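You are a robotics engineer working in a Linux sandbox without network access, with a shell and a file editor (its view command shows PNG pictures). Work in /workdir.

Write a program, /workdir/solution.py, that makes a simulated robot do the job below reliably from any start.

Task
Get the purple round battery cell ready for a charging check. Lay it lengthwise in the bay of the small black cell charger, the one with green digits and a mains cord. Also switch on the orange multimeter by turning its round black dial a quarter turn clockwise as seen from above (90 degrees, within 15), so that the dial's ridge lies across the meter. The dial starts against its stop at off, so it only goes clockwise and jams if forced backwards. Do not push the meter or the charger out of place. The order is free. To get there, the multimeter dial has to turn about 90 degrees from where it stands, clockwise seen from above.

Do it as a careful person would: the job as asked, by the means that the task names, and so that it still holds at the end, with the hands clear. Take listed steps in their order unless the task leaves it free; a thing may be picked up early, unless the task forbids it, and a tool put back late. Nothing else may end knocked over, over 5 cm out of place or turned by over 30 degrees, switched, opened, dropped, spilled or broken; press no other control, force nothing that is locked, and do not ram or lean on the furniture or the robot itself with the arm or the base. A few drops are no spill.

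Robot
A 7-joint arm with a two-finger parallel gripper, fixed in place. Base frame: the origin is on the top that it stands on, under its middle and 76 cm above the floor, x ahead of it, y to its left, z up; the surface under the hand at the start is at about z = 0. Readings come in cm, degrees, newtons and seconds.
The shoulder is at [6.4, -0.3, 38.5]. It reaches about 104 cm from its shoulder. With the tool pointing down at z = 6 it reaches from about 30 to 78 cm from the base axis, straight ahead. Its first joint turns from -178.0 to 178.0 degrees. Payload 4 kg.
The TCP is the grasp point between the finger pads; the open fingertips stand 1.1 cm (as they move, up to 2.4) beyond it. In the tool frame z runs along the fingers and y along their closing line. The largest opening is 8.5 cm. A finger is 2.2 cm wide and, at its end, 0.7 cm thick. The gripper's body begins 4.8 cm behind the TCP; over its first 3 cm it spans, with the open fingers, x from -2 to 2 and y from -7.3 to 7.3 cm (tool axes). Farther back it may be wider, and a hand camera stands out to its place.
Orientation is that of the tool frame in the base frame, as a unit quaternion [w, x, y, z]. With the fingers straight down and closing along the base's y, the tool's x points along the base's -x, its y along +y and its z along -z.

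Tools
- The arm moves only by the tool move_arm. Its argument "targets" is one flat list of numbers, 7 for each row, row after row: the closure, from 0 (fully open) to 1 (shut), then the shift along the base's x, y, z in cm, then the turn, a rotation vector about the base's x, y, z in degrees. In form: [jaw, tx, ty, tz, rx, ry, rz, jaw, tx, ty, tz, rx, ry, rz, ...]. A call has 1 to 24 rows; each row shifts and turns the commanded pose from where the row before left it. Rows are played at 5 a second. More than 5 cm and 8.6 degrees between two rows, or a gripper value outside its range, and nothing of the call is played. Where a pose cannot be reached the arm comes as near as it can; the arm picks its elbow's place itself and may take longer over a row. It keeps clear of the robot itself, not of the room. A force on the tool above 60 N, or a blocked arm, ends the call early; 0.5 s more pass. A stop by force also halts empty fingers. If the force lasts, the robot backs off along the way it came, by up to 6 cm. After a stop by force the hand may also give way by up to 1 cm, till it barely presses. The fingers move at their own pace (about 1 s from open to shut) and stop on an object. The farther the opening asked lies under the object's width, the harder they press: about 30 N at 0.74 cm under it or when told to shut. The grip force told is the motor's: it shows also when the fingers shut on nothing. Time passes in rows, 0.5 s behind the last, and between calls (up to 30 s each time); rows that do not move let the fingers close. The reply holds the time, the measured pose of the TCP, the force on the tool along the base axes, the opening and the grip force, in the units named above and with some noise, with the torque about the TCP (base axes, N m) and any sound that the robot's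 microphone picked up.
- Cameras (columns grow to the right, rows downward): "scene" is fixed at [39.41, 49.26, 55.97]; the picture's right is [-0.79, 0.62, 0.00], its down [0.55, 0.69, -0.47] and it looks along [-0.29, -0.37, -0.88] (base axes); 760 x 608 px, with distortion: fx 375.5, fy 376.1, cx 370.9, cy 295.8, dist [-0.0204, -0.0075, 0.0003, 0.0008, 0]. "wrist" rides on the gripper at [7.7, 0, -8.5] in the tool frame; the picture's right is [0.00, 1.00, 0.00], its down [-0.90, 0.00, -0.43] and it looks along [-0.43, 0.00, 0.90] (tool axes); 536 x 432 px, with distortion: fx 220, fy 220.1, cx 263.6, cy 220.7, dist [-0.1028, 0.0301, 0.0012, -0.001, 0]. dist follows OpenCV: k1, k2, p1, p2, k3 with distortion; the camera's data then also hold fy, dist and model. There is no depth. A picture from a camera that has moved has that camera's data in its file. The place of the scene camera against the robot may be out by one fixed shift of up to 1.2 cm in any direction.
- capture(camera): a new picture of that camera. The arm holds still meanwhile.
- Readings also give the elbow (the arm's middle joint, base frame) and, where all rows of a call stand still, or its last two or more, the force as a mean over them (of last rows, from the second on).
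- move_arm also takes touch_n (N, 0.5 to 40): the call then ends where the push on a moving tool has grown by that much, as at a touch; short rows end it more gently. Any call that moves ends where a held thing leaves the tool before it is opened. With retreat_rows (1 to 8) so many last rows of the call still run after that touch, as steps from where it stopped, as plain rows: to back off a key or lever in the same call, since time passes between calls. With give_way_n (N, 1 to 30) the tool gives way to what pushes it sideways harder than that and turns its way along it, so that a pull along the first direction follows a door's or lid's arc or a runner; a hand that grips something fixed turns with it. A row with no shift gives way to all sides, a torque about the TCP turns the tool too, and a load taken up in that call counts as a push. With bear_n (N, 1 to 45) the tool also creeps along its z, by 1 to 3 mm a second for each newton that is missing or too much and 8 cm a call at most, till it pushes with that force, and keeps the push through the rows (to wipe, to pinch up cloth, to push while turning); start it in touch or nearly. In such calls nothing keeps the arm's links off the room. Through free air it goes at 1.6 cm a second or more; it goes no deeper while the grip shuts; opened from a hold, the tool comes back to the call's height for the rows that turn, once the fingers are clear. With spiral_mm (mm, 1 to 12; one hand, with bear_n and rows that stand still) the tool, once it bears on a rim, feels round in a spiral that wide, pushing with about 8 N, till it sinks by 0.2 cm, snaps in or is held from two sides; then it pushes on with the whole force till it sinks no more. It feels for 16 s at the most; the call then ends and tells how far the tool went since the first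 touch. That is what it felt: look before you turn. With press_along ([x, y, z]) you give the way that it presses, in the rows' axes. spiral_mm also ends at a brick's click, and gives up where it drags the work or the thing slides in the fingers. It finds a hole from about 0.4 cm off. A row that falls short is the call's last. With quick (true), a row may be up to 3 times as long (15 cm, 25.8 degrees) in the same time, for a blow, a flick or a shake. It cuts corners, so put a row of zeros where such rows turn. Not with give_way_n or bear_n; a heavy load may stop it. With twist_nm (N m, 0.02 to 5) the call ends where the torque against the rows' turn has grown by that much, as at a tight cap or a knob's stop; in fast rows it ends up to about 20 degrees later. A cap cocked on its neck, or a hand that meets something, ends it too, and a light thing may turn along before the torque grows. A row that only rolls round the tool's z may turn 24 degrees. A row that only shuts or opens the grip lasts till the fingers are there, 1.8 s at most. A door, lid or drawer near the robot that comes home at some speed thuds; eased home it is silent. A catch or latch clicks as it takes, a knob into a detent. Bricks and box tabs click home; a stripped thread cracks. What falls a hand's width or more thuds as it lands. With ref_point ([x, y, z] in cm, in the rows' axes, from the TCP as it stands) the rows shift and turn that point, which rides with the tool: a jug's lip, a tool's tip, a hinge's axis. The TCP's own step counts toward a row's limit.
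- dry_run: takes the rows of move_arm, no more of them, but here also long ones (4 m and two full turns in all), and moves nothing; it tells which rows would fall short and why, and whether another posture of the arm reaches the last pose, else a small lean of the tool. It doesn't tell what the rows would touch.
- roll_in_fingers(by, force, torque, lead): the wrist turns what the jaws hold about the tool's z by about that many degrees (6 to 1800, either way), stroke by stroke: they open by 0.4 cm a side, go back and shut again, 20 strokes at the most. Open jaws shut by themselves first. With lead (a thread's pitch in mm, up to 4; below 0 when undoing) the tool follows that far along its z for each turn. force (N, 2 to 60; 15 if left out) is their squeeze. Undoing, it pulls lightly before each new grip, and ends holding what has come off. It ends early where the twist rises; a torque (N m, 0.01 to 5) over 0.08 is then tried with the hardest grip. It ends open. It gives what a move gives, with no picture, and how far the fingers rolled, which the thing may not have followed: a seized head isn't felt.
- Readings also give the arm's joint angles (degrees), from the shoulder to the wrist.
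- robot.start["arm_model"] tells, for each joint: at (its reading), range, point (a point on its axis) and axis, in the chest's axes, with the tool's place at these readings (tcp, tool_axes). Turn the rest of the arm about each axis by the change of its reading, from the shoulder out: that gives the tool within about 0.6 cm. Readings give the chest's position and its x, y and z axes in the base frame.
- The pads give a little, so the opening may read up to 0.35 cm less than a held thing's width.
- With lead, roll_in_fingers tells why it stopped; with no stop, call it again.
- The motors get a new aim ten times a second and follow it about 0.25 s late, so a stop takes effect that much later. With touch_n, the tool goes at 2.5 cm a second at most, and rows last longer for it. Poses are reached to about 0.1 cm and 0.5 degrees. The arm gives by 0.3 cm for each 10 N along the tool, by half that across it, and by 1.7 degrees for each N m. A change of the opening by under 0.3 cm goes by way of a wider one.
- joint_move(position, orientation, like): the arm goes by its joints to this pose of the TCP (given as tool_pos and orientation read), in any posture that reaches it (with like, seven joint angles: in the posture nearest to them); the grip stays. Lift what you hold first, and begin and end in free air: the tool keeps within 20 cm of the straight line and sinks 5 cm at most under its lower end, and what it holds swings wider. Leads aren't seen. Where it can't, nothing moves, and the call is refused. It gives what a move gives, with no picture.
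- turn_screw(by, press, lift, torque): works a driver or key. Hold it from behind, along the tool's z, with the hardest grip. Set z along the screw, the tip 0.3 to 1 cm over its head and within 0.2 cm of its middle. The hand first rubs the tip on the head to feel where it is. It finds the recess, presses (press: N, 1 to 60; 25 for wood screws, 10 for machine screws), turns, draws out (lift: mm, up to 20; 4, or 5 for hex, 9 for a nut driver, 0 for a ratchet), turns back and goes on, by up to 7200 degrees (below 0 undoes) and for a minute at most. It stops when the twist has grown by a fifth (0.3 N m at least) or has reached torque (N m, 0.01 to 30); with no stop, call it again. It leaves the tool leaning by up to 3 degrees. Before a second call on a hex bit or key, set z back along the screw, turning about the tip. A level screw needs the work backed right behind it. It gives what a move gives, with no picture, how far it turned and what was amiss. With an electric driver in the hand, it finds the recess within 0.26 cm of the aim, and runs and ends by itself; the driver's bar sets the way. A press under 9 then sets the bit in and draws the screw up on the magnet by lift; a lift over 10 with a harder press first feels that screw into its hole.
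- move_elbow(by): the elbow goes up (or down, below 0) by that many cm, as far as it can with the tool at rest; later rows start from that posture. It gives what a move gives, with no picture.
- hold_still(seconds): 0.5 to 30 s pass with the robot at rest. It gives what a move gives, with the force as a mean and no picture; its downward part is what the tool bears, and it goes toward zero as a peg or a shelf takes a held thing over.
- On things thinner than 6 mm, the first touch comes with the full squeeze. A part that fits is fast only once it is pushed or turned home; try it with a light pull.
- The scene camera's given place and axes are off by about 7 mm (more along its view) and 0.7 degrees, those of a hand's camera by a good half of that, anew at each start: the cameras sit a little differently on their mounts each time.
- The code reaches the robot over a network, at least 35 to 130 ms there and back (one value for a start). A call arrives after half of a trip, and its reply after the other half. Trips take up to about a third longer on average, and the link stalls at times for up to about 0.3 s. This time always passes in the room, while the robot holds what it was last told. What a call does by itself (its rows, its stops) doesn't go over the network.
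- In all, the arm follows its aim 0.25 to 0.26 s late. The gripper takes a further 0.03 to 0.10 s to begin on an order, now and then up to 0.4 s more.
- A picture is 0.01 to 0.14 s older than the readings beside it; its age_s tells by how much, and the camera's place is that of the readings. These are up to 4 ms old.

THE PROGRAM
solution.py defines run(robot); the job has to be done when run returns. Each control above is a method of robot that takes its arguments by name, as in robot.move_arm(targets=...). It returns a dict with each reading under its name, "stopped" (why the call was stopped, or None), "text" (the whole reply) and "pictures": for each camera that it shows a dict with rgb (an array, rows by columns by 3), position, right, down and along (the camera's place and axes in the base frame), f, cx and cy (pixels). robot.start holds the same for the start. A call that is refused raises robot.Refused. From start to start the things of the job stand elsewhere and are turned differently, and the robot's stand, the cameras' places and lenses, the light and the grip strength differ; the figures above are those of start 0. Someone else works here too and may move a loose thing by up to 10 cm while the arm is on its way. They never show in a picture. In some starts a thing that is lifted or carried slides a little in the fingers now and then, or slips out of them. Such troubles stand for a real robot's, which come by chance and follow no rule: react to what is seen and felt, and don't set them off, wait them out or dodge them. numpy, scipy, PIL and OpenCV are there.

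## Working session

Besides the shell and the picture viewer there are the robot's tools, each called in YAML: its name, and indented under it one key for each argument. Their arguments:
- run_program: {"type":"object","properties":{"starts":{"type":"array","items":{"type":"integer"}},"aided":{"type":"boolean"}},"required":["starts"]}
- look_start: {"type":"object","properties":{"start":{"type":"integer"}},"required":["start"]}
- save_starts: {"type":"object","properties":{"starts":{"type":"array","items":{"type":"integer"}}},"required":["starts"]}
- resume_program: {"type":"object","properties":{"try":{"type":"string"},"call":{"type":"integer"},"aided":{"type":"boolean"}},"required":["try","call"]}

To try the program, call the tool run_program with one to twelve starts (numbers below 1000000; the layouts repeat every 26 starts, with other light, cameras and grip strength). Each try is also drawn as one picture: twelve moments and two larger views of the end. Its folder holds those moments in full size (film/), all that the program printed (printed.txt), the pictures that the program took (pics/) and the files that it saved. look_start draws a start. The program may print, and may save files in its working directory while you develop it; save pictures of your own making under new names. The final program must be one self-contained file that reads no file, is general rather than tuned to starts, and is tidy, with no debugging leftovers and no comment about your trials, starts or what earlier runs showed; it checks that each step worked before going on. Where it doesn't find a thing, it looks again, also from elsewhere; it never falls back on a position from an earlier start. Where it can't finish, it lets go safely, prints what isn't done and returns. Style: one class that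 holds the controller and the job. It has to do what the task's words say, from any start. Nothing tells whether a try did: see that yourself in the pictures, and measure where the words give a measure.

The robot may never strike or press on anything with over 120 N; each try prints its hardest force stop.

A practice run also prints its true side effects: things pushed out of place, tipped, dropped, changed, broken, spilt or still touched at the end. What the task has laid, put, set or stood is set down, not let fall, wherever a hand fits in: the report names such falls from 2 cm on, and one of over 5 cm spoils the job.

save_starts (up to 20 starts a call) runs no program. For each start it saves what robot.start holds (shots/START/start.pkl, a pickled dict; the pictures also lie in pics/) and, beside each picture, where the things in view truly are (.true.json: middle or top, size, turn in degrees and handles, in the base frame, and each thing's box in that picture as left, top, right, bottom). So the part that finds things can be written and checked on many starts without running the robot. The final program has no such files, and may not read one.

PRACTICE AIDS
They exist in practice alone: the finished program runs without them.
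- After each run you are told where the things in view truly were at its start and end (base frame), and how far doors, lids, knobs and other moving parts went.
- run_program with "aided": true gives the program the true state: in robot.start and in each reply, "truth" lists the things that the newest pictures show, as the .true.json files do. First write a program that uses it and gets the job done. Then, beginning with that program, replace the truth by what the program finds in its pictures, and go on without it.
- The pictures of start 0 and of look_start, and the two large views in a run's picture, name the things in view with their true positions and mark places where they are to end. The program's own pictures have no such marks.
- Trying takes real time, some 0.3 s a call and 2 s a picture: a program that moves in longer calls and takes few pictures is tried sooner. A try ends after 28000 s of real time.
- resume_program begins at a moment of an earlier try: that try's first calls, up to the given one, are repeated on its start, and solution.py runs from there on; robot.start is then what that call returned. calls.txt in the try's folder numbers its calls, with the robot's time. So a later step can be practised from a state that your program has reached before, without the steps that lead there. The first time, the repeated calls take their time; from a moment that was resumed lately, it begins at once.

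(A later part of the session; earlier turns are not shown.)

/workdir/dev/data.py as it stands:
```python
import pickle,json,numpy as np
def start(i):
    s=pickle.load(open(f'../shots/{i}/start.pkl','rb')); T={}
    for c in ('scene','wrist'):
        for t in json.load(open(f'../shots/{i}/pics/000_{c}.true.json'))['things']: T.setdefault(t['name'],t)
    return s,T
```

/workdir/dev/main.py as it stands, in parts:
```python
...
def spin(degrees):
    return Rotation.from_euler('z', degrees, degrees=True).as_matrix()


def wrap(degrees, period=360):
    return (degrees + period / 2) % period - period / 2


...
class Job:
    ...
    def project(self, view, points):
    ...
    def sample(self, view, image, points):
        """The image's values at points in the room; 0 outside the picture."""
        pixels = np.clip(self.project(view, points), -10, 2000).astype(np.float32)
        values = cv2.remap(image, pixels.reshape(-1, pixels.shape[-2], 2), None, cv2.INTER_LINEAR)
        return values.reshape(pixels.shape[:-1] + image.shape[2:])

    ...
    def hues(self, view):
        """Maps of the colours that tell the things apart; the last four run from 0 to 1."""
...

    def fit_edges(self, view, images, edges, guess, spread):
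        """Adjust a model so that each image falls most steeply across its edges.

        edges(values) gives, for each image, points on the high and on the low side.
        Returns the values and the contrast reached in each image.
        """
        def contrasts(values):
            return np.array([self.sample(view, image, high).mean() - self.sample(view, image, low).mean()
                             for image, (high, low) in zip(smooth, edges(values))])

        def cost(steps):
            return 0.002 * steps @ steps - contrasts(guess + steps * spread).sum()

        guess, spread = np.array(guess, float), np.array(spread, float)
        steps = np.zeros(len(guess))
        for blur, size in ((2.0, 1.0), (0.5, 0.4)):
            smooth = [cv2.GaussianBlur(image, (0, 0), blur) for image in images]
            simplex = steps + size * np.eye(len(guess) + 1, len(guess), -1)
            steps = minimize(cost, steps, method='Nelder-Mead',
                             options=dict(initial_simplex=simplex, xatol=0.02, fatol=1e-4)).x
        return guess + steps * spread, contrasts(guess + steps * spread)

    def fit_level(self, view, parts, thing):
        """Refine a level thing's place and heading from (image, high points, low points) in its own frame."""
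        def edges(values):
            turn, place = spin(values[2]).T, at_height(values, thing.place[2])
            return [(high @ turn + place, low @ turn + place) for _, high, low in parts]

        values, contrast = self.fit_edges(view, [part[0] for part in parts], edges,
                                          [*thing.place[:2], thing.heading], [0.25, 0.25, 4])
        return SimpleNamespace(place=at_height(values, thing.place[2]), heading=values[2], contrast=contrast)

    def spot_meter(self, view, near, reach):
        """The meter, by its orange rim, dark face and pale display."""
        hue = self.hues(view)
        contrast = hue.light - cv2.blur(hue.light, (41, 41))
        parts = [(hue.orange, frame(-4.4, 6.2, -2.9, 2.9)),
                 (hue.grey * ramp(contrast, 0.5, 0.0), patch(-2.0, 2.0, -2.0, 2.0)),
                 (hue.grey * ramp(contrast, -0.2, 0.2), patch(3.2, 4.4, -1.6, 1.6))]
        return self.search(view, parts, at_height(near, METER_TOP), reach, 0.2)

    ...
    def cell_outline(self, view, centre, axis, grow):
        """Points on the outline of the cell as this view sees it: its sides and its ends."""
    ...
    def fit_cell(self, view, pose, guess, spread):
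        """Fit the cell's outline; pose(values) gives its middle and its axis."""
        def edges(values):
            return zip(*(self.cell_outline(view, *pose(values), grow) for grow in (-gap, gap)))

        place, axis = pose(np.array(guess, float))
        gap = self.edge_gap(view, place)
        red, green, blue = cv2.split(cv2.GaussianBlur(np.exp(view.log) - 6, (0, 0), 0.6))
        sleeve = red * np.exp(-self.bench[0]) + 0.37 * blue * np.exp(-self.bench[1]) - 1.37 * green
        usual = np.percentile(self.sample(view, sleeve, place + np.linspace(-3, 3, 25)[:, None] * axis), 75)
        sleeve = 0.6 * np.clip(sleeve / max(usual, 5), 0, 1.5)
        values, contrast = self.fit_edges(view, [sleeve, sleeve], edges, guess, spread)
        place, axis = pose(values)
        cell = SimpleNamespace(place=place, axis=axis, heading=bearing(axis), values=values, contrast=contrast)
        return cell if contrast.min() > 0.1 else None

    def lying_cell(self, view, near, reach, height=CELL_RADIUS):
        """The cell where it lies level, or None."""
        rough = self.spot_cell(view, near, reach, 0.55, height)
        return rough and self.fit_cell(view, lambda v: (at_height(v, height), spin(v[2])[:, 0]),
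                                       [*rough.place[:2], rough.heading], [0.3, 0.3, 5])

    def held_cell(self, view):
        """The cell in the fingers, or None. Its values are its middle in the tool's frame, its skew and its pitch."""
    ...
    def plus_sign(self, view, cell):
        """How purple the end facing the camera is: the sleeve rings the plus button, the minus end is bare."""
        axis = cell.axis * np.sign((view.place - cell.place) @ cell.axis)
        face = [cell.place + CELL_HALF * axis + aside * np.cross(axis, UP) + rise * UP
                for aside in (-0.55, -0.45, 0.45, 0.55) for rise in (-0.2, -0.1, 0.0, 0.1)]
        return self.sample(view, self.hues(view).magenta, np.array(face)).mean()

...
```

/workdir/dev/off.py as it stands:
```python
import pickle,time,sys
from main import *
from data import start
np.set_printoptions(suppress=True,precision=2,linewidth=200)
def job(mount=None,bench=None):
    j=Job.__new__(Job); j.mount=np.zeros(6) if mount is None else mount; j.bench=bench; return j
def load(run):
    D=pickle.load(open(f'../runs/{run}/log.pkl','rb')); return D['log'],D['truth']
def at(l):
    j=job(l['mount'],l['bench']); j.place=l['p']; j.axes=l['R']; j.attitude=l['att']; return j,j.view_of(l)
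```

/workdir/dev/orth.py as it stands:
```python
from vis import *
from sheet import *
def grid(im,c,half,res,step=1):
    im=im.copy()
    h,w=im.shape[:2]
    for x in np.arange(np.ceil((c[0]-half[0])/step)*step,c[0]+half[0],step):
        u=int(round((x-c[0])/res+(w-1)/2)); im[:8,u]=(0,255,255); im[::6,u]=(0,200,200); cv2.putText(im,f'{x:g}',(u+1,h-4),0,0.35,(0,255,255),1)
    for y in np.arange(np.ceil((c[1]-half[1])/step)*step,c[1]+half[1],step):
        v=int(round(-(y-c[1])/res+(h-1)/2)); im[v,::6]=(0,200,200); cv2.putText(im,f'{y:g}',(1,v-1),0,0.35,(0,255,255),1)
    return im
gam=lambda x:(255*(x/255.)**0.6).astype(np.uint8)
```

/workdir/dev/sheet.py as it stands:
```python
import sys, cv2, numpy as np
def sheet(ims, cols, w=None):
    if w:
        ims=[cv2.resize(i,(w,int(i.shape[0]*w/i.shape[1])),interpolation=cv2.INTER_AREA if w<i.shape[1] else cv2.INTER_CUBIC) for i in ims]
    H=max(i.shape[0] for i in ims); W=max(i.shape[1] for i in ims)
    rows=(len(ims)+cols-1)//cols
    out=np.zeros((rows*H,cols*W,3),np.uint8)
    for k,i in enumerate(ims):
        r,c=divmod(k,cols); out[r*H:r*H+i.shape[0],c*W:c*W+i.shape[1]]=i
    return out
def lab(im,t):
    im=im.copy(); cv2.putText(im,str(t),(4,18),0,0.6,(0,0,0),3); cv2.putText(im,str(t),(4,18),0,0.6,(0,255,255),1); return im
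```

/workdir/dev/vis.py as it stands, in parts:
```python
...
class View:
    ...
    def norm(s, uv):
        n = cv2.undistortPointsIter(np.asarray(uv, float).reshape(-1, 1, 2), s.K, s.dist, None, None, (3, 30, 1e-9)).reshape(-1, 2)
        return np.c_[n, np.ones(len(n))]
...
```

```bash
cd /workdir/runs; for s in 2 4 6 7 8; do echo == $s; grep -E "cell \[|held_cell|plus|cell_in_bay|hover" 012_start$s/log.txt | sed -E 's/place=.*values/v/; s/j7.*(cell \[)/\1/' | cut -c1-110 | awk '{printf "%s | ", $0} END {print ""}' | sed 's/  */ /g'; tail -9 012_start$s/log.txt | head -5 | cut -c1-170; done
```

```text
== 2
 plus_sign 0.55 | hover_over_cell -158.68 | plus_sign 0.45 | hover_over_cell -160.22 | #60 move_ n=2 t 93.8 [45.87, 22.68, 2.64] cell [0.17, -0.06, 1.74] | #61 move_ n=4 t 95.2 [45.97, 22.77, 7.85] cell [0.15, 0.02, 1.75] | #62 move_ n=14 t 98.6 [36.08, 26.07, 8.38] cell [0.16, -0.01, 1.88] | #63 move_ n=7 t 100.6 [30.6, 37.03, 9.25] cell [0.24, 0.01, 1.77] | #64 move_ n=3 t 101.8 [28.58, 41.14, 8.8] cell [0.24, -0.01, 1.73] | #65 move_ n=4 t 103.2 [28.85, 48.29, 7.27] cell [0.19, -0.05, 1.8] | held_cell {v=[0.04, -0.02, 1.71, 0.14, -0.05] contrast=[0.19, 0.28]} | #67 move_ n=2 t 104.6 [29.15, 48.28, 5.65] cell [0.19, -0.03, 1.78] | #68 move_ n=1 t 105.5 [29.14, 48.28, 5.82] cell [0.18, 0.03, 1.74] | held_cell {v=[0.14, -0.01, 1.62, 0.16, -0.19] contrast=[0.18, 0.27]} | #70 move_ n=1 t 106.9 [29.24, 48.47, 5.72] cell [0.18, -0.04, 1.76] | #71 move_ n=1 t 107.7 [29.19, 48.38, 5.7] cell [0.19, -0.01, 1.73] | held_cell {v=[0.14, 0.02, 1.62, 0.05, -0.15] contrast=[0.18, 0.29]} | #73 move_ n=23 {'touch_n': 8} t 112.1 [29.22, 48.33, 4.49] cell [0.24, 0.01, 1.71] | cell_in_bay False | 
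#77 move_ n=1  t 116.2 [28.71, 48.32, 7.39] j7 -136.3 F [0.0, 0.0, 0.1] w 3.39 0.0  
#78 capture pic15 [29.4, 48.2, 2.8] -90.0 10 tool [0.12, 0.1, 4.64]
    fit_charger {place=[29.4, 42.58, 2.6] heading=90.15 contrast=[0.8, 0.43]} 
    spot_cell {place=[29.63, 49.23, 1.9] heading=90 score=0.95} 
    lying_cell {place=[29.49, 49.09, 1.9] axis=[-0.0, 1.0, 0.0] heading=90.25 values=[29.49, 49.09, 90.25] contrast=[0.22, 0.31]} 
== 4
 plus_sign 0.06 | plus_sign 0.50 | hover_over_cell -337.81 | #55 move_ n=2 t 91.5 [45.14, 15.44, 2.69] cell [-0.07, 0.04, 1.79] | #56 move_ n=4 t 92.9 [45.05, 15.4, 8.07] cell [-0.04, -0.01, 1.77] | #57 move_ n=9 t 95.3 [36.26, 26.12, 8.23] cell [0.02, 0.05, 1.83] | #58 move_ n=7 t 97.3 [30.3, 36.9, 9.32] cell [-0.0, 0.03, 1.84] | #59 move_ n=3 t 98.4 [28.69, 41.01, 8.7] cell [0.02, -0.0, 1.83] | #60 move_ n=4 t 99.8 [28.64, 48.07, 7.19] cell [-0.03, -0.04, 1.83] | held_cell {v=[0.07, 0.09, 1.77, 0.03, -0.17] contrast=[0.22, 0.34]} | #62 move_ n=2 t 101.2 [29.18, 48.2, 5.89] cell [0.01, -0.01, 1.82] | held_cell {v=[-0.02, 0.12, 1.76, -0.09, -0.14] contrast=[0.2, 0.33]} | #64 move_ n=23 {'touch_n': 8} t 106.2 [29.17, 48.18, 4.5] cell [-0.01, -0.02, 1.83] | cell_in_bay False | 
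#68 move_ n=1  t 110.3 [28.78, 48.19, 7.38] j7 -136.2 F [-0.5, 0.0, -0.3] w 3.39 0.1  
#69 capture pic15 [29.3, 48.2, 2.7] -91.0 10 tool [0.02, 0.29, 4.7]
    fit_charger {place=[29.07, 42.48, 2.6] heading=89.33 contrast=[0.79, 0.44]} 
    spot_cell {place=[29.39, 49.13, 1.9] heading=90 score=0.96} 
    lying_cell {place=[29.33, 48.99, 1.9] axis=[0.0, 1.0, 0.0] heading=89.74 values=[29.33, 48.99, 89.74] contrast=[0.27, 0.37]} 
== 6
 plus_sign 0.05 | plus_sign 0.57 | hover_over_cell -2.33 | #49 move_ n=2 t 88.8 [60.39, 18.11, 2.69] cell [-0.01, -0.01, 1.79] | #50 move_ n=4 t 90.2 [60.4, 18.2, 7.93] cell [-0.0, -0.0, 1.83] | #51 move_ n=24 t 95.7 [42.85, 27.18, 8.21] cell [0.04, -0.04, 1.81] | #52 move_ n=10 t 98.3 [35.51, 31.11, 8.2] cell [0.01, 0.0, 1.8] | #53 move_ n=7 t 100.3 [30.45, 42.03, 9.33] cell [0.03, -0.04, 1.76] | #54 move_ n=3 t 101.5 [28.58, 46.17, 8.66] cell [0.06, -0.02, 1.79] | #55 move_ n=4 t 102.9 [28.77, 53.25, 7.38] cell [0.06, -0.02, 1.81] | held_cell {v=[-0.01, 0.08, 1.64, 0.02, -0.3] contrast=[0.18, 0.29]} | #57 move_ n=2 t 104.4 [29.24, 53.17, 5.8] cell [-0.02, -0.04, 1.84] | #58 move_ n=1 t 105.2 [29.12, 53.36, 5.75] cell [0.06, -0.06, 1.79] | #59 move_ n=1 t 106.0 [29.29, 53.14, 5.72] cell [0.06, 0.01, 1.85] | held_cell {v=[-0.8, 0.12, 2.25, -0.16, -1.38] contrast=[0.14, 0.3]} | #61 move_ n=1 t 107.3 [29.2, 52.36, 6.31] cell [-0.0, 0.02, 1.84] | held_cell {v=[-0.83, 0.1, 2.33, -0.04, -1.78] contrast=[0.14, 0.31]} | #63 move_ n=23 {'touch_n': 8} t 110.8 [29.17, 52.41, 5.65] cell [0.04, -0.03, 1.78] | #64 move_ n=2 t 111.8 [29.18, 52.43, 7.14] cell [-0.03, -0.02, 1.77] | held_cell {v=[-0.83, 0.11, 2.26, 0.02, -1.23] contrast=[0.14, 0.3]} | #66 move_ n=1 t 113.2 [29.12, 52.15, 6.35] cell [-0.02, 0.04, 1.77] | held_cell {v=[-0.86, 0.07, 2.32, 0.14,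 -1.49] contrast=[0.14, 0.31]} | #68 move_ n=23 {'touch_n': 8} t 116.9 [29.1, 52.12, 5.63] cell [0.04, 0.01, 1.76] | #69 move_ n=2 t 118.0 [29.07, 52.08, 7.15] cell [0.02, -0.02, 1.78] | held_cell {v=[-0.84, 0.08, 2.29, -0.09, -1.86] contrast=[0.15, 0.31]} | #71 move_ n=1 t 119.5 [29.15, 52.62, 6.3] cell [-0.03, -0.04, 1.83] | held_cell {v=[-0.81, 0.09, 2.28, -0.02, -2.04] contrast=[0.14, 0.3]} | #73 move_ n=23 {'touch_n': 8} t 123.0 [29.15, 52.64, 5.64] cell [-0.02, -0.04, 1.78] | #74 move_ n=2 t 124.1 [29.19, 52.5, 7.11] cell [0.04, 0.01, 1.84] | held_cell {v=[-0.83, 0.08, 2.25, -0.01, -1.62] contrast=[0.14, 0.31]} | #76 move_ n=1 t 125.4 [29.15, 52.38, 6.37] cell [0.04, 0.06, 1.79] | #77 move_ n=1 t 126.2 [29.08, 52.35, 6.25] cell [0.0, 0.01, 1.78] | held_cell {v=[-0.05, 0.06, 1.69, 0.02, -0.36] contrast=[0.17, 0.27]} | #79 move_ n=1 t 127.5 [29.23, 53.13, 5.77] cell [0.04, 0.03, 1.79] | held_cell {v=[-0.8, 0.08, 2.23, -0.09, -1.69] contrast=[0.14, 0.3]} | #81 move_ n=1 t 128.9 [29.14, 52.38, 6.34] cell [0.03, 0.05, 1.76] | held_cell {v=[-0.04, 0.06, 1.72, -0.12, -0.19] contrast=[0.17, 0.28]} | #83 move_ n=1 t 130.1 [29.2, 53.19, 5.79] cell [-0.0, 0.02, 1.81] | held_cell {v=[-0.06, 0.04, 1.74, 0.11, -0.04] contrast=[0.16, 0.28]} | #85 move_ n=23 {'touch_n': 8} t 134.9 [29.23, 53.16, 4.52] cell [-0.03, 0.05, 1.84] | cell_in_bay False | 
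#89 move_ n=1  t 139.0 [28.71, 53.23, 7.28] j7 -142.0 F [0.3, -0.2, 0.6] w 3.44 0.0  
#90 capture pic22 [29.4, 53.2, 2.7] -91.0 10 tool [0.03, 0.13, 4.63]
    fit_charger {place=[29.22, 47.55, 2.6] heading=89.76 contrast=[0.79, 0.47]} 
    spot_cell {place=[29.49, 54.2, 1.9] heading=90 score=0.97} 
    lying_cell {place=[29.38, 54.11, 1.9] axis=[0.01, 1.0, 0.0] heading=89.32 values=[29.38, 54.11, 89.32] contrast=[0.2, 0.29]} 
== 7
 plus_sign 0.50 | hover_over_cell -199.36 | #43 move_ n=2 t 80.0 [60.19, 25.88, 2.56] cell [0.13, 0.03, 1.66] | #44 move_ n=4 t 81.4 [60.2, 25.9, 8.04] cell [0.13, 0.05, 1.64] | #45 move_ n=9 t 84.0 [35.91, 36.07, 8.29] cell [0.17, 0.01, 1.69] | #46 move_ n=7 t 86.1 [30.49, 47.14, 9.17] cell [0.15, -0.01, 1.7] | #47 move_ n=3 t 87.3 [28.89, 51.15, 8.68] cell [0.14, -0.01, 1.71] | #48 move_ n=4 t 88.7 [28.81, 58.22, 7.52] cell [0.11, -0.0, 1.65] | held_cell {v=[-0.67, 0.0, 2.02, 0.18, -1.69] contrast=[0.19, 0.33]} | #50 move_ n=2 t 90.3 [29.22, 57.43, 6.03] cell [0.19, 0.01, 1.65] | #51 move_ n=1 t 91.2 [29.17, 57.59, 6.0] cell [0.14, 0.05, 1.61] | #52 move_ n=1 t 92.0 [29.13, 57.55, 6.07] cell [0.1, 0.03, 1.69] | held_cell {v=[-0.68, 0.05, 2.08, 0.02, -1.74] contrast=[0.17, 0.33]} | #54 move_ n=1 t 93.5 [29.26, 57.46, 6.21] cell [0.1, 0.04, 1.63] | #55 move_ n=1 t 94.3 [29.13, 57.37, 6.15] cell [0.11, 0.02, 1.67] | #56 move_ n=1 t 95.2 [29.17, 57.48, 6.11] cell [0.12, -0.05, 1.64] | held_cell {v=[-0.68, 0.06, 2.11, 0.07, -1.62] contrast=[0.17, 0.31]} | #58 move_ n=23 {'touch_n': 8} t 98.7 [29.18, 57.58, 5.57] cell [0.12, -0.03, 1.7] | #59 move_ n=2 t 99.7 [29.18, 57.5, 7.03] cell [0.14, -0.03, 1.66] | held_cell {v=[-0.69, 0.08, 2.13, -0.1, -1.28] contrast=[0.17, 0.31]} | #61 move_ n=1 t 101.1 [29.19, 57.16, 6.2] cell [0.11, -0.01, 1.73] | held_cell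 {v=[-0.69, 0.06, 2.1, -0.07, -1.57] contrast=[0.17, 0.31]} | #63 move_ n=23 {'touch_n': 8} t 105.1 [29.21, 57.31, 5.56] cell [0.15, 0.0, 1.68] | #64 move_ n=2 t 106.1 [29.2, 57.18, 7.1] cell [0.13, -0.0, 1.72] | held_cell {v=[-0.67, 0.06, 2.11, -0.05, -1.43] contrast=[0.17, 0.31]} | #66 move_ n=2 t 107.7 [29.15, 57.78, 6.09] cell [0.13, 0.05, 1.71] | #67 move_ n=1 t 108.6 [29.22, 57.67, 6.2] cell [0.11, 0.01, 1.72] | held_cell {v=[-0.68, 0.07, 2.14, -0.07, -1.62] contrast=[0.17, 0.31]} | #69 move_ n=23 {'touch_n': 8} t 112.6 [29.22, 57.76, 5.53] cell [0.19, 0.0, 1.65] | #70 move_ n=2 t 113.6 [29.23, 57.66, 7.03] cell [0.19, 0.01, 1.65] | held_cell {v=[-0.67, 0.07, 2.1, -0.01, -1.78] contrast=[0.17, 0.32]} | #72 move_ n=1 t 115.0 [29.26, 57.45, 6.12] cell [0.1, -0.06, 1.65] | #73 move_ n=1 t 115.8 [29.16, 57.5, 6.18] cell [0.15, -0.04, 1.71] | held_cell {v=[-0.67, 0.04, 2.12, 0.01, -1.5] contrast=[0.17, 0.32]} | #75 move_ n=23 {'touch_n': 8} t 119.6 [29.16, 57.56, 5.55] cell [0.11, -0.04, 1.68] | #76 move_ n=2 t 120.6 [29.05, 57.55, 7.1] cell [0.1, -0.06, 1.63] | held_cell {v=[-0.69, 0.03, 2.09, -0.16, -1.68] contrast=[0.17, 0.32]} | #78 move_ n=2 t 122.2 [29.29, 56.94, 6.02] cell [0.09, -0.02, 1.65] | #79 move_ n=1 t 123.1 [29.23, 57.07, 6.14] cell [0.1, 0.02, 1.66] | held_cell {v=[-0.71, 0.04, 2.08, -0.12, -1.26] contrast=[0.16, 0.3]} | #81 move_ n=23 {'touch_n': 8} t 127.2 [29.23, 57.21, 5.53] cell [0.15, 0.02, 1.65] | #82 move_ n=2 t 128.2 [29.13, 57.08, 7.11] cell [0.12, 0.03, 1.73] | held_cell {v=[-0.69, 0.07, 2.19, -0.23, -1.33] contrast=[0.17, 0.31]} | #84 move_ n=2 t 129.8 [29.32, 57.92, 6.19] cell [0.16, 0.0, 1.71] | #85 move_ n=1 t 130.6 [29.18, 57.82, 6.16] cell [0.15, -0.03, 1.69] | #86 move_ n=1 t 131.4 [29.19, 58.02, 6.36] cell [0.15, -0.02, 1.69] | held_cell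 {v=[-0.71, 0.1, 2.15, 0.3, -1.44] contrast=[0.17, 0.32]} | #88 move_ n=1 t 132.8 [29.25, 57.88, 6.1] cell [0.12, 0.05, 1.72] | #89 move_ n=1 t 133.6 [29.27, 57.91, 6.34] cell [0.15, -0.04, 1.67] | #90 move_ n=1 t 134.6 [29.14, 57.82, 6.23] cell [0.17, 0.03, 1.65] | held_cell {v=[-0.7, 0.02, 2.1, -0.05, -1.36] contrast=[0.17, 0.32]} | #92 move_ n=23 {'touch_n': 8} t 140.3 [29.24, 57.94, 4.53] cell [0.09, -0.07, 1.67] | cell_in_bay False | 
#96 move_ n=1  t 144.7 [28.83, 58.29, 7.38] j7 -150.7 F [-0.8, 0.0, 0.3] w 3.38 0.0  
#97 capture pic23 [29.3, 58.2, 2.9] -90.0 10 tool [0.09, 0.33, 4.49]
    fit_charger {place=[29.25, 52.5, 2.6] heading=89.11 contrast=[0.8, 0.44]} 
    spot_cell {place=[29.34, 59.4, 1.9] heading=90 score=0.80} 
    lying_cell {place=[29.4, 59.22, 1.9] axis=[0.01, 1.0, 0.0] heading=89.40 values=[29.4, 59.22, 89.4] contrast=[0.24, 0.31]} 
== 8
 plus_sign 0.51 | hover_over_cell -252.51 | #47 move_ n=2 t 82.5 [63.47, 20.51, 2.66] cell [0.11, -0.01, 1.76] | #48 move_ n=4 t 83.8 [63.5, 20.58, 8.01] cell [0.07, 0.02, 1.81] | #49 move_ n=10 t 86.5 [36.07, 26.17, 8.21] cell [0.06, -0.03, 1.81] | #50 move_ n=7 t 88.5 [30.56, 37.09, 9.3] cell [0.1, -0.01, 1.83] | #51 move_ n=3 t 89.8 [28.83, 41.21, 8.8] cell [0.12, 0.04, 1.82] | #52 move_ n=4 t 91.2 [28.97, 48.34, 7.25] cell [0.14, -0.02, 1.78] | held_cell {v=[-0.65, -0.1, 2.22, 0.27, -0.82] contrast=[0.19, 0.37]} | #54 move_ n=2 t 92.7 [29.17, 47.46, 6.13] cell [0.09, -0.03, 1.76] | #55 move_ n=1 t 93.5 [29.05, 47.51, 6.3] cell [0.14, -0.04, 1.83] | #56 move_ n=1 t 94.3 [29.16, 47.45, 6.29] cell [0.07, -0.01, 1.82] | held_cell {v=[-0.69, -0.06, 2.3, -0.0, -0.39] contrast=[0.18, 0.35]} | #58 move_ n=23 {'touch_n': 8} t 98.1 [29.21, 47.51, 5.54] cell [0.12, 0.03, 1.76] | #59 move_ n=2 t 99.1 [29.19, 47.54, 7.01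] cell [0.05, 0.0, 1.74] | held_cell {v=[-0.66, -0.05, 2.21, -0.01, -1.44] contrast=[0.18, 0.34]} | #61 move_ n=1 t 100.5 [29.03, 47.19, 6.29] cell [0.05, 0.04, 1.81] | #62 move_ n=1 t 101.2 [29.22, 47.17, 6.23] cell [0.1, 0.03, 1.75] | #63 move_ n=1 t 102.0 [29.17, 47.19, 6.28] cell [0.13, -0.02, 1.81] | held_cell {v=[-0.65, -0.09, 2.15, -0.23, -1.65] contrast=[0.18, 0.35]} | #65 move_ n=23 {'touch_n': 8} t 105.7 [29.25, 47.37, 5.59] cell [0.1, 0.04, 1.71] | #66 move_ n=2 t 106.6 [29.23, 47.24, 7.14] cell [0.08, 0.03, 1.76] | held_cell {v=[-0.67, -0.07, 2.24, -0.1, -1.47] contrast=[0.18, 0.35]} | #68 move_ n=2 t 108.1 [29.17, 47.82, 6.22] cell [0.06, -0.03, 1.75] | held_cell {v=[-0.71, -0.06, 2.25, 0.34, -0.96] contrast=[0.18, 0.35]} | #70 move_ n=1 t 109.4 [29.18, 47.72, 6.21] cell [0.15, -0.02, 1.74] | #71 move_ n=1 t 110.2 [29.23, 47.69, 6.35] cell [0.13, 0.05, 1.77] | #72 move_ n=1 t 111.0 [29.16, 47.78, 6.23] cell [0.11, -0.05, 1.76] | held_cell {v=[-0.69, -0.08, 2.26, 0.15, -1.24] contrast=[0.18, 0.36]} | #74 move_ n=23 {'touch_n': 8} t 115.0 [29.08, 47.74, 5.53] cell [0.06, -0.02, 1.76] | #75 move_ n=2 t 115.9 [29.13, 47.73, 7.04] cell [0.05, 0.03, 1.76] | held_cell {v=[-0.08, -0.15, 1.8, 0.08, -0.21] contrast=[0.21, 0.31]} | #77 move_ n=2 t 117.6 [29.29, 48.34, 5.82] cell [0.15, -0.01, 1.75] | #78 move_ n=1 t 118.4 [29.12, 48.16, 5.9] cell [0.08, 0.02, 1.72] | #79 move_ n=1 t 119.2 [29.13, 48.14, 5.78] cell [0.04, -0.06, 1.72] | held_cell {v=[0.01, -0.1, 1.74, 0.21, -0.15] contrast=[0.2, 0.33]} | #81 move_ n=1 t 120.5 [29.17, 48.25, 5.75] cell [0.15, -0.03, 1.78] | held_cell {v=[0.04, -0.14, 1.76, 0.37, -0.2] contrast=[0.21, 0.34]} | #83 move_ n=23 {'touch_n': 8} t 125.2 [29.05, 48.19, 4.5] cell [0.09, 0.04, 1.72] | cell_in_bay False | 
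#87 move_ n=1  t 130.3 [28.99, 48.23, 7.28] j7 -137.3 F [0.7, -0.6, -0.6] w 3.46 0.0  
#88 capture pic19 [29.3, 48.2, 2.8] -90.0 10 tool [0.04, 0.5, 4.46]
    fit_charger {place=[29.58, 42.49, 2.6] heading=90.20 contrast=[0.79, 0.48]} 
    spot_cell {place=[29.56, 49.14, 1.9] heading=90 score=0.95} 
    lying_cell {place=[29.46, 49.05, 1.9] axis=[-0.0, 1.0, 0.0] heading=90.13 values=[29.46, 49.05, 90.13] contrast=[0.25, 0.36]} 
```

```bash
cd /workdir/runs; awk 'NR>48' 012_start1/log.txt | grep -v spot_cell | cut -c1-175 | head -60
```

```text
    lying_cell {place=[44.59, 21.61, 0.88] axis=[-0.6, 0.8, 0.0] heading=126.98 values=[44.59, 21.61, 126.98] contrast=[0.31, 0.16]} 
    plus_sign 0.67 
    hover_over_cell -233.02 
#37 move_ n=2  t 71.9 [46.52, 18.97, 7.91] j7 -71.4 F [0.4, -0.4, -0.5] w 2.98 0.1  
#38 move_ n=1  t 72.6 [44.54, 21.64, 6.15] j7 -74.5 F [-0.4, 1.1, 0.0] w 2.98 0.0  
#39 move_ n=1  t 73.4 [44.55, 21.53, 6.32] j7 -73.7 F [-0.4, 0.2, 0.7] w 2.98 0.1  
#40 move_ n=1  t 74.2 [44.6, 21.7, 6.2] j7 -73.8 F [0.5, 0.2, -0.1] w 2.98 0.1  
#41 move_ n=14 {'touch_n': 4} t 77.5 [44.58, 21.76, 2.74] j7 -73.2 F [0.1, -0.4, -1.3] w 2.98 0.0  
#42 capture pic8 [44.9, 21.1, 0.9] 127.0 0 tool [0.72, 0.15, 1.84]
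    lying_cell {place=[45.02, 21.07, 0.88] axis=[-0.6, 0.8, 0.0] heading=127.18 values=[45.02, 21.07, 127.18] contrast=[0.2, 0.21]} 
#43 move_ n=2  t 78.8 [44.44, 21.51, 8.06] j7 -73.4 F [-0.4, 0.2, 1.1] w 2.98 0.0  
#44 move_ n=2  t 80.0 [44.47, 21.52, 8.05] j7 -73.4 F [0.5, 1.2, 0.1] w 3.43 0.0  
#45 move_ n=1  t 80.8 [46.59, 19.1, 7.91] j7 -70.8 F [-0.3, 0.5, -0.8] w 3.43 0.2  
#46 capture pic9 [44.9, 21.1, 0.9] 127.0 0 tool [-2.64, 0.11, 7.0]
    lying_cell {place=[44.59, 21.56, 0.88] axis=[-0.61, 0.79, 0.0] heading=127.36 values=[44.59, 21.56, 127.36] contrast=[0.32, 0.16]} 
    plus_sign 0.65 
    hover_over_cell -232.64 
#47 move_ n=2  t 82.3 [46.62, 19.11, 7.93] j7 -70.9 F [-0.7, 0.0, 0.1] w 2.98 0.0  
#48 move_ n=1  t 83.1 [44.67, 21.55, 6.18] j7 -72.9 F [-0.3, -0.2, 0.6] w 2.98 0.1  
#49 move_ n=1  t 83.8 [44.55, 21.63, 6.28] j7 -72.9 F [-0.8, 0.2, 0.2] w 2.98 0.1  
#50 move_ n=1  t 84.6 [44.55, 21.63, 6.28] j7 -72.6 F [-0.1, 0.6, -0.3] w 2.98 0.1  
#51 move_ n=15 {'touch_n': 4} t 88.2 [44.3, 21.81, 2.66] j7 -72.2 F [-0.2, -0.3, -0.7] w 2.98 0.0  
#52 capture pic10 [44.9, 21.1, 0.9] 127.0 0 tool [0.93, -0.04, 1.76]
    lying_cell {place=[44.99, 21.09, 0.88] axis=[-0.6, 0.8, 0.0] heading=127.12 values=[44.99, 21.09, 127.12] contrast=[0.22, 0.23]} 
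#53 move_ n=2  t 89.5 [44.3, 21.81, 7.97] j7 -72.6 F [-0.3, 1.0, 0.0] w 2.98 0.0  
#54 move_ n=2  t 90.7 [44.29, 21.8, 7.87] j7 -72.6 F [-0.8, -0.5, -0.1] w 3.46 0.2  
#55 move_ n=1  t 91.4 [46.49, 19.27, 8.02] j7 -69.4 F [-0.7, 0.0, 0.1] w 3.46 0.0  
#56 capture pic11 [44.9, 21.1, 0.9] 127.0 0 tool [-2.39, 0.18, 7.13]
    lying_cell {place=[44.57, 21.6, 0.88] axis=[-0.6, 0.8, 0.0] heading=126.72 values=[44.57, 21.6, 126.72] contrast=[0.32, 0.17]} 
    plus_sign 0.65 
    hover_over_cell -233.28 
#57 move_ n=2  t 93.2 [46.44, 19.26, 8.0] j7 -69.5 F [-0.1, -0.7, 0.0] w 2.96 0.0  
#58 move_ n=1  t 94.0 [44.59, 21.62, 6.16] j7 -72.5 F [-0.6, 1.1, 0.2] w 2.96 0.1  
#59 move_ n=14 {'touch_n': 4} t 97.3 [44.69, 21.56, 2.87] j7 -71.8 F [-0.4, -0.6, 0.4] w 2.96 0.0  
#60 capture pic12 [44.9, 21.1, 0.9] 127.0 0 tool [0.49, 0.11, 1.97]
    lying_cell {place=[44.99, 21.04, 0.88] axis=[-0.6, 0.8, 0.0] heading=127.12 values=[44.99, 21.04, 127.12] contrast=[0.21, 0.21]} 
#61 move_ n=2  t 98.6 [44.76, 21.53, 8.19] j7 -74.3 F [0.4, 0.0, 0.2] w 2.96 0.0  
#62 move_ n=2  t 99.8 [44.78, 21.55, 8.11] j7 -74.2 F [0.8, -0.5, -0.4] w 3.41 0.1  
#63 move_ n=1  t 100.5 [46.35, 19.02, 8.07] j7 -70.7 F [0.2, -0.9, -0.9] w 3.41 0.1  
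#64 capture pic13 [44.9, 21.1, 0.9] 127.0 0 tool [-2.48, -0.11, 7.19]
    lying_cell {place=[44.6, 21.59, 0.88] axis=[-0.6, 0.8, 0.0] heading=126.81 values=[44.6, 21.59, 126.81] contrast=[0.31, 0.17]} 
    plus_sign 0.66 
    hover_over_cell -233.19 
#65 move_ n=2  t 102.3 [46.37, 19.03, 8.12] j7 -70.8 F [0.3, -0.3, 0.0] w 2.95 0.1  
#66 move_ n=1  t 103.1 [44.54, 21.68, 5.94] j7 -74.4 F [-0.1, 0.7, -0.2] w 2.95 0.2  
#67 move_ n=1  t 103.9 [44.61, 21.64, 6.37] j7 -73.8 F [0.2, -0.2, -0.6] w 2.95 0.1  
#68 move_ n=1  t 104.6 [44.61, 21.57, 6.21] j7 -73.5 F [0.2, -0.2, 0.3] w 2.95 0.0  
#69 move_ n=14 {'touch_n': 4} t 108.0 [44.45, 21.55, 2.79] j7 -72.9 F [0.5, 0.6, 0.6] w 2.95 0.1  
#70 capture pic14 [44.9, 21.1, 0.9] 127.0 0 tool [0.64, -0.1, 1.89]
    lying_cell {place=[44.99, 21.06, 0.88] axis=[-0.6, 0.8, 0.0] heading=127.15 values=[44.99, 21.06, 127.15] contrast=[0.2, 0.21]} 
#71 move_ n=2  t 109.3 [44.48, 21.68, 7.97] j7 -73.4 F [0.2, -0.4, 0.3] w 2.95 0.0  
#72 move_ n=2  t 110.4 [44.48, 21.68, 7.94] j7 -73.4 F [-0.2, 0.3, 0.6] w 3.44 0.1  
#73 move_ n=1  t 111.2 [46.39, 19.16, 8.0] j7 -69.9 F [0.6, 0.0, 0.1] w 3.44 0.0  
#74 capture pic15 [44.9, 21.1, 0.9] 127.0 0 tool [-2.41, 0.0, 7.11]
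    lying_cell {place=[44.62, 21.55, 0.88] axis=[-0.6, 0.8, 0.0] heading=127.22 values=[44.62, 21.55, 127.22] contrast=[0.31, 0.16]} 
    plus_sign 0.66 
    hover_over_cell -232.78 
#75 move_ n=2  t 112.9 [46.38, 19.16, 8.0] j7 -70.0 F [0.3, -0.1, 0.4] w 2.98 0.1  
#76 move_ n=1  t 113.8 [44.58, 21.49, 6.27] j7 -72.7 F [0.1, 0.5, 0.3] w 2.98 0.0  
#77 move_ n=1  t 114.6 [44.65, 21.52, 6.26] j7 -72.6 F [0.0, -0.5, 0.3] w 2.98 0.1  
```

```bash
cd /workdir/dev; python - <<'EOF'
s=open('main.py').read()
a=s.index("    def fit_edges("); b=s.index("    def spot_meter(")
s=s[:a]+'''    def fit_edges(self, view, images, edges, guess, spread, rough_images=None):
        """Adjust a model, first roughly and then finely, so that each image falls most steeply across its edges.

        edges(values) gives, for each image, points on the high and on the low side.
        Returns the values and the contrast reached in each image.
        """
        def contrasts(values):
            return np.array([self.sample(view, image, high).mean() - self.sample(view, image, low).mean()
                             for image, (high, low) in zip(smooth, edges(values))])

        def cost(steps):
            return 0.002 * steps @ steps - contrasts(guess + steps * spread).sum()

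        guess, spread = np.array(guess, float), np.array(spread, float)
        steps = np.zeros(len(guess))
        for stage, blur, size in ((rough_images or images, 2.0, 1.0), (images, 0.5, 0.3)):
            smooth = [cv2.GaussianBlur(image, (0, 0), blur) for image in stage]
            simplex = steps + size * np.eye(len(guess) + 1, len(guess), -1)
            steps = minimize(cost, steps, method='Nelder-Mead',
                             options=dict(initial_simplex=simplex, xatol=0.02, fatol=1e-4)).x
        return guess + steps * spread, contrasts(guess + steps * spread)

'''+s[s.index("    def fit_level("):b]+s[b:]
s=s.replace("""        values, contrast = self.fit_edges(view, [sleeve, sleeve], edges, guess, spread)
""","""        magenta = np.clip(self.hues(view).magenta, 0, 0.45)
        values, contrast = self.fit_edges(view, [sleeve] * 2, edges, guess, spread, [magenta] * 2)
""")
open('main.py','w').write(s)
EOF
cat > t4.py <<'EOF'
from off import *
import glob,os
from multiprocessing import Pool
runs=[os.path.basename(p) for a in sys.argv[1:] for p in sorted(glob.glob(f'../runs/{a}*'))]
def one(run):
    L,T=load(run); H=[];Y=[]
    for k,l in enumerate(L):
        c=l['cell']
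        if not c or k<7: continue
        j,v=at(l); C=np.array(c['centre']); t=(C-j.place)@j.axes
        if 1.4<l['width']<2.1 and np.linalg.norm(t)<3.5:
            h=j.held_cell(v)
            H.append([*(h.values[:3]-t),*h.values[3:],*h.contrast] if h else [9]*7)
        elif C[2]<1 and np.linalg.norm(t[:2])<5 and t[2]<9:
            h=j.lying_cell(v,C+[.5,.5,0],3)
            Y.append([*((h.place-C)@j.axes)[:2],wrap(h.heading-c['yaw'],180),*h.contrast,j.plus_sign(v,h),t[2],np.sign(spin(c['yaw'])[:,0]@j.axes[:,0])] if h else [9]*8)
    return run,np.array(H).reshape(-1,7),np.array(Y).reshape(-1,8)
cv2.setNumThreads(1)
with Pool(2) as p:
  for run,H,Y in p.map(one,runs):
    print(run)
    if len(H): print('  held',len(H),'mean',H.mean(0),'sd',H.std(0))
    for m,n in (((Y[:,6]>4)&(Y[:,7]>0),'hov+'),((Y[:,6]>4)&(Y[:,7]<0),'hov-'),(Y[:,6]<4,'low ')):
        if m.any(): print('  ',n,m.sum(),'mean',Y[m,:6].mean(0),'max',abs(Y[m,:3]).max(0))
EOF
python t4.py 011 012
```

```text
011_start0
  held 6 mean [ 0.16 -0.01 -0.21 -0.07 -1.24  0.19  0.31] sd [0.04 0.02 0.04 0.09 0.33 0.   0.01]
   hov+ 1 mean [-0.06  0.08  0.35  0.33  0.25  0.5 ] max [0.06 0.08 0.35]
   low  1 mean [-0.05  0.07  0.06  0.27  0.27  0.54] max [0.05 0.07 0.06]
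011_start3
  held 4 mean [ 0.15 -0.08 -0.18 -0.12 -0.93  0.23  0.38] sd [0.01 0.01 0.05 0.06 0.42 0.   0.02]
   hov+ 1 mean [-0.04  0.02  0.51  0.36  0.25  0.59] max [0.04 0.02 0.51]
   low  1 mean [-0.07  0.03  0.49  0.31  0.24  0.64] max [0.07 0.03 0.49]
012_start1
  held 12 mean [-0.76 -0.04  0.52  0.25 -1.54  0.18  0.35] sd [0.03 0.03 0.06 0.22 0.45 0.01 0.01]
   hov- 5 mean [ 0.1  -0.05  0.57  0.33  0.22  0.13] max [0.14 0.07 0.72]
   low  5 mean [ 0.09 -0.06  0.17  0.2   0.21  0.1 ] max [0.1  0.08 0.25]
012_start2
  held 3 mean [-0.04  0.01 -0.15 -0.08 -0.98  0.18  0.28] sd [0.05 0.04 0.06 0.18 0.27 0.   0.  ]
   hov+ 2 mean [-0.06 -0.08  0.1   0.36  0.27  0.5 ] max [0.08 0.09 0.36]
   low  1 mean [-0.03 -0.08  0.26  0.26  0.22  0.5 ] max [0.03 0.08 0.26]
012_start4
  held 2 mean [-0.    0.13 -0.08 -0.16 -0.59  0.21  0.34] sd [0.02 0.   0.01 0.03 0.23 0.01 0.01]
   hov+ 1 mean [ 0.03 -0.03  0.22  0.36  0.28  0.48] max [0.03 0.03 0.22]
   hov- 1 mean [0.07 0.03 0.28 0.36 0.28 0.06] max [0.07 0.03 0.28]
   low  1 mean [ 0.01 -0.01  0.15  0.22  0.37  0.53] max [0.01 0.01 0.15]
012_start6
  held 12 mean [-0.03  0.06 -0.13 -0.13 -0.93  0.17  0.27] sd [0.05 0.03 0.06 0.11 0.31 0.   0.01]
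   hov+ 1 mean [ 0.    0.08 -0.33  0.34  0.27  0.57] max [0.   0.08 0.33]
   hov- 1 mean [-0.05 -0.05  0.18  0.34  0.23  0.05] max [0.05 0.05 0.18]
   low  1 mean [-0.01  0.07 -0.43  0.3   0.29  0.6 ] max [0.01 0.07 0.43]
012_start7
  held 14 mean [-0.64  0.06  0.3   0.04 -1.42  0.18  0.31] sd [0.3  0.04 0.2  0.1  0.51 0.01 0.02]
   hov+ 1 mean [-0.18 -0.05 -0.31  0.35  0.26  0.48] max [0.18 0.05 0.31]
   low  1 mean [-0.14 -0.03 -0.59  0.24  0.23  0.5 ] max [0.14 0.03 0.59]
012_start8
  held 10 mean [-0.55 -0.08  0.32  0.12 -1.12  0.19  0.34] sd [0.33 0.05 0.28 0.17 0.32 0.02 0.02]
   hov+ 1 mean [-0.08 -0.1   0.48  0.37  0.29  0.51] max [0.08 0.1  0.48]
   low  1 mean [-0.13 -0.12  0.3   0.33  0.37  0.59] max [0.13 0.12 0.3 ]
```

```bash
cd /workdir/dev; cat > v3.py <<'EOF'
from off import *
from sheet import *
from orth import gam
ims=[];f1=[];f2=[]
for run,k in (('012_start1',-2),('012_start7',-4),('012_start7',-3),('012_start8',-5),('012_start6',-4),('012_start2',-3),('011_start3',10)):
    L,T=load(run)
    l=L[k]; j,v=at(l); c=l['cell']; S=3
    u=j.project(v,np.array([c['centre']]))[0].astype(int); x0,y0=u[0]-40,u[1]-75
    crop=lambda a:cv2.resize(a[y0:y0+135,x0:x0+80],None,fx=S,fy=S,interpolation=cv2.INTER_CUBIC)
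    im=crop(gam(l['rgb'])[:,:,::-1])
    h=j.held_cell(v); print(h.values)
    for P in j.cell_outline(v,h.place,h.axis,0):
        for u in j.project(v,P): cv2.circle(im,(int((u[0]-x0+.5)*S),int((u[1]-y0+.5)*S)),1,(0,255,0),-1)
    ims.append(lab(im,f'{run[4:]}'))
    g=lambda a:cv2.cvtColor(np.clip(a*255,0,255).astype(np.uint8),cv2.COLOR_GRAY2BGR)
    f1.append(crop(g(j.hues(v).magenta/0.8)))
    red, green, blue = cv2.split(cv2.GaussianBlur(np.exp(v.log) - 6, (0, 0), 0.6))
    f2.append(crop(g((red * np.exp(-j.bench[0]) + 0.37 * blue * np.exp(-j.bench[1]) - 1.37 * green)/70)))
cv2.imwrite('s1.png',sheet(ims+f1+f2,7))
EOF
python v3.py
```

```text
[-0.27 -0.05  2.28  0.27 -1.34]
[-0.64  0.06  2.13 -0.09 -1.71]
[-0.67  0.08  2.1   0.06 -1.83]
[-0.69 -0.08  2.26  0.31 -0.97]
[-0.02  0.06  1.66 -0.07 -0.56]
[ 0.18 -0.01  1.55 -0.17 -1.19]
[ 0.29 -0.1   2.09 -0.2  -1.66]
```

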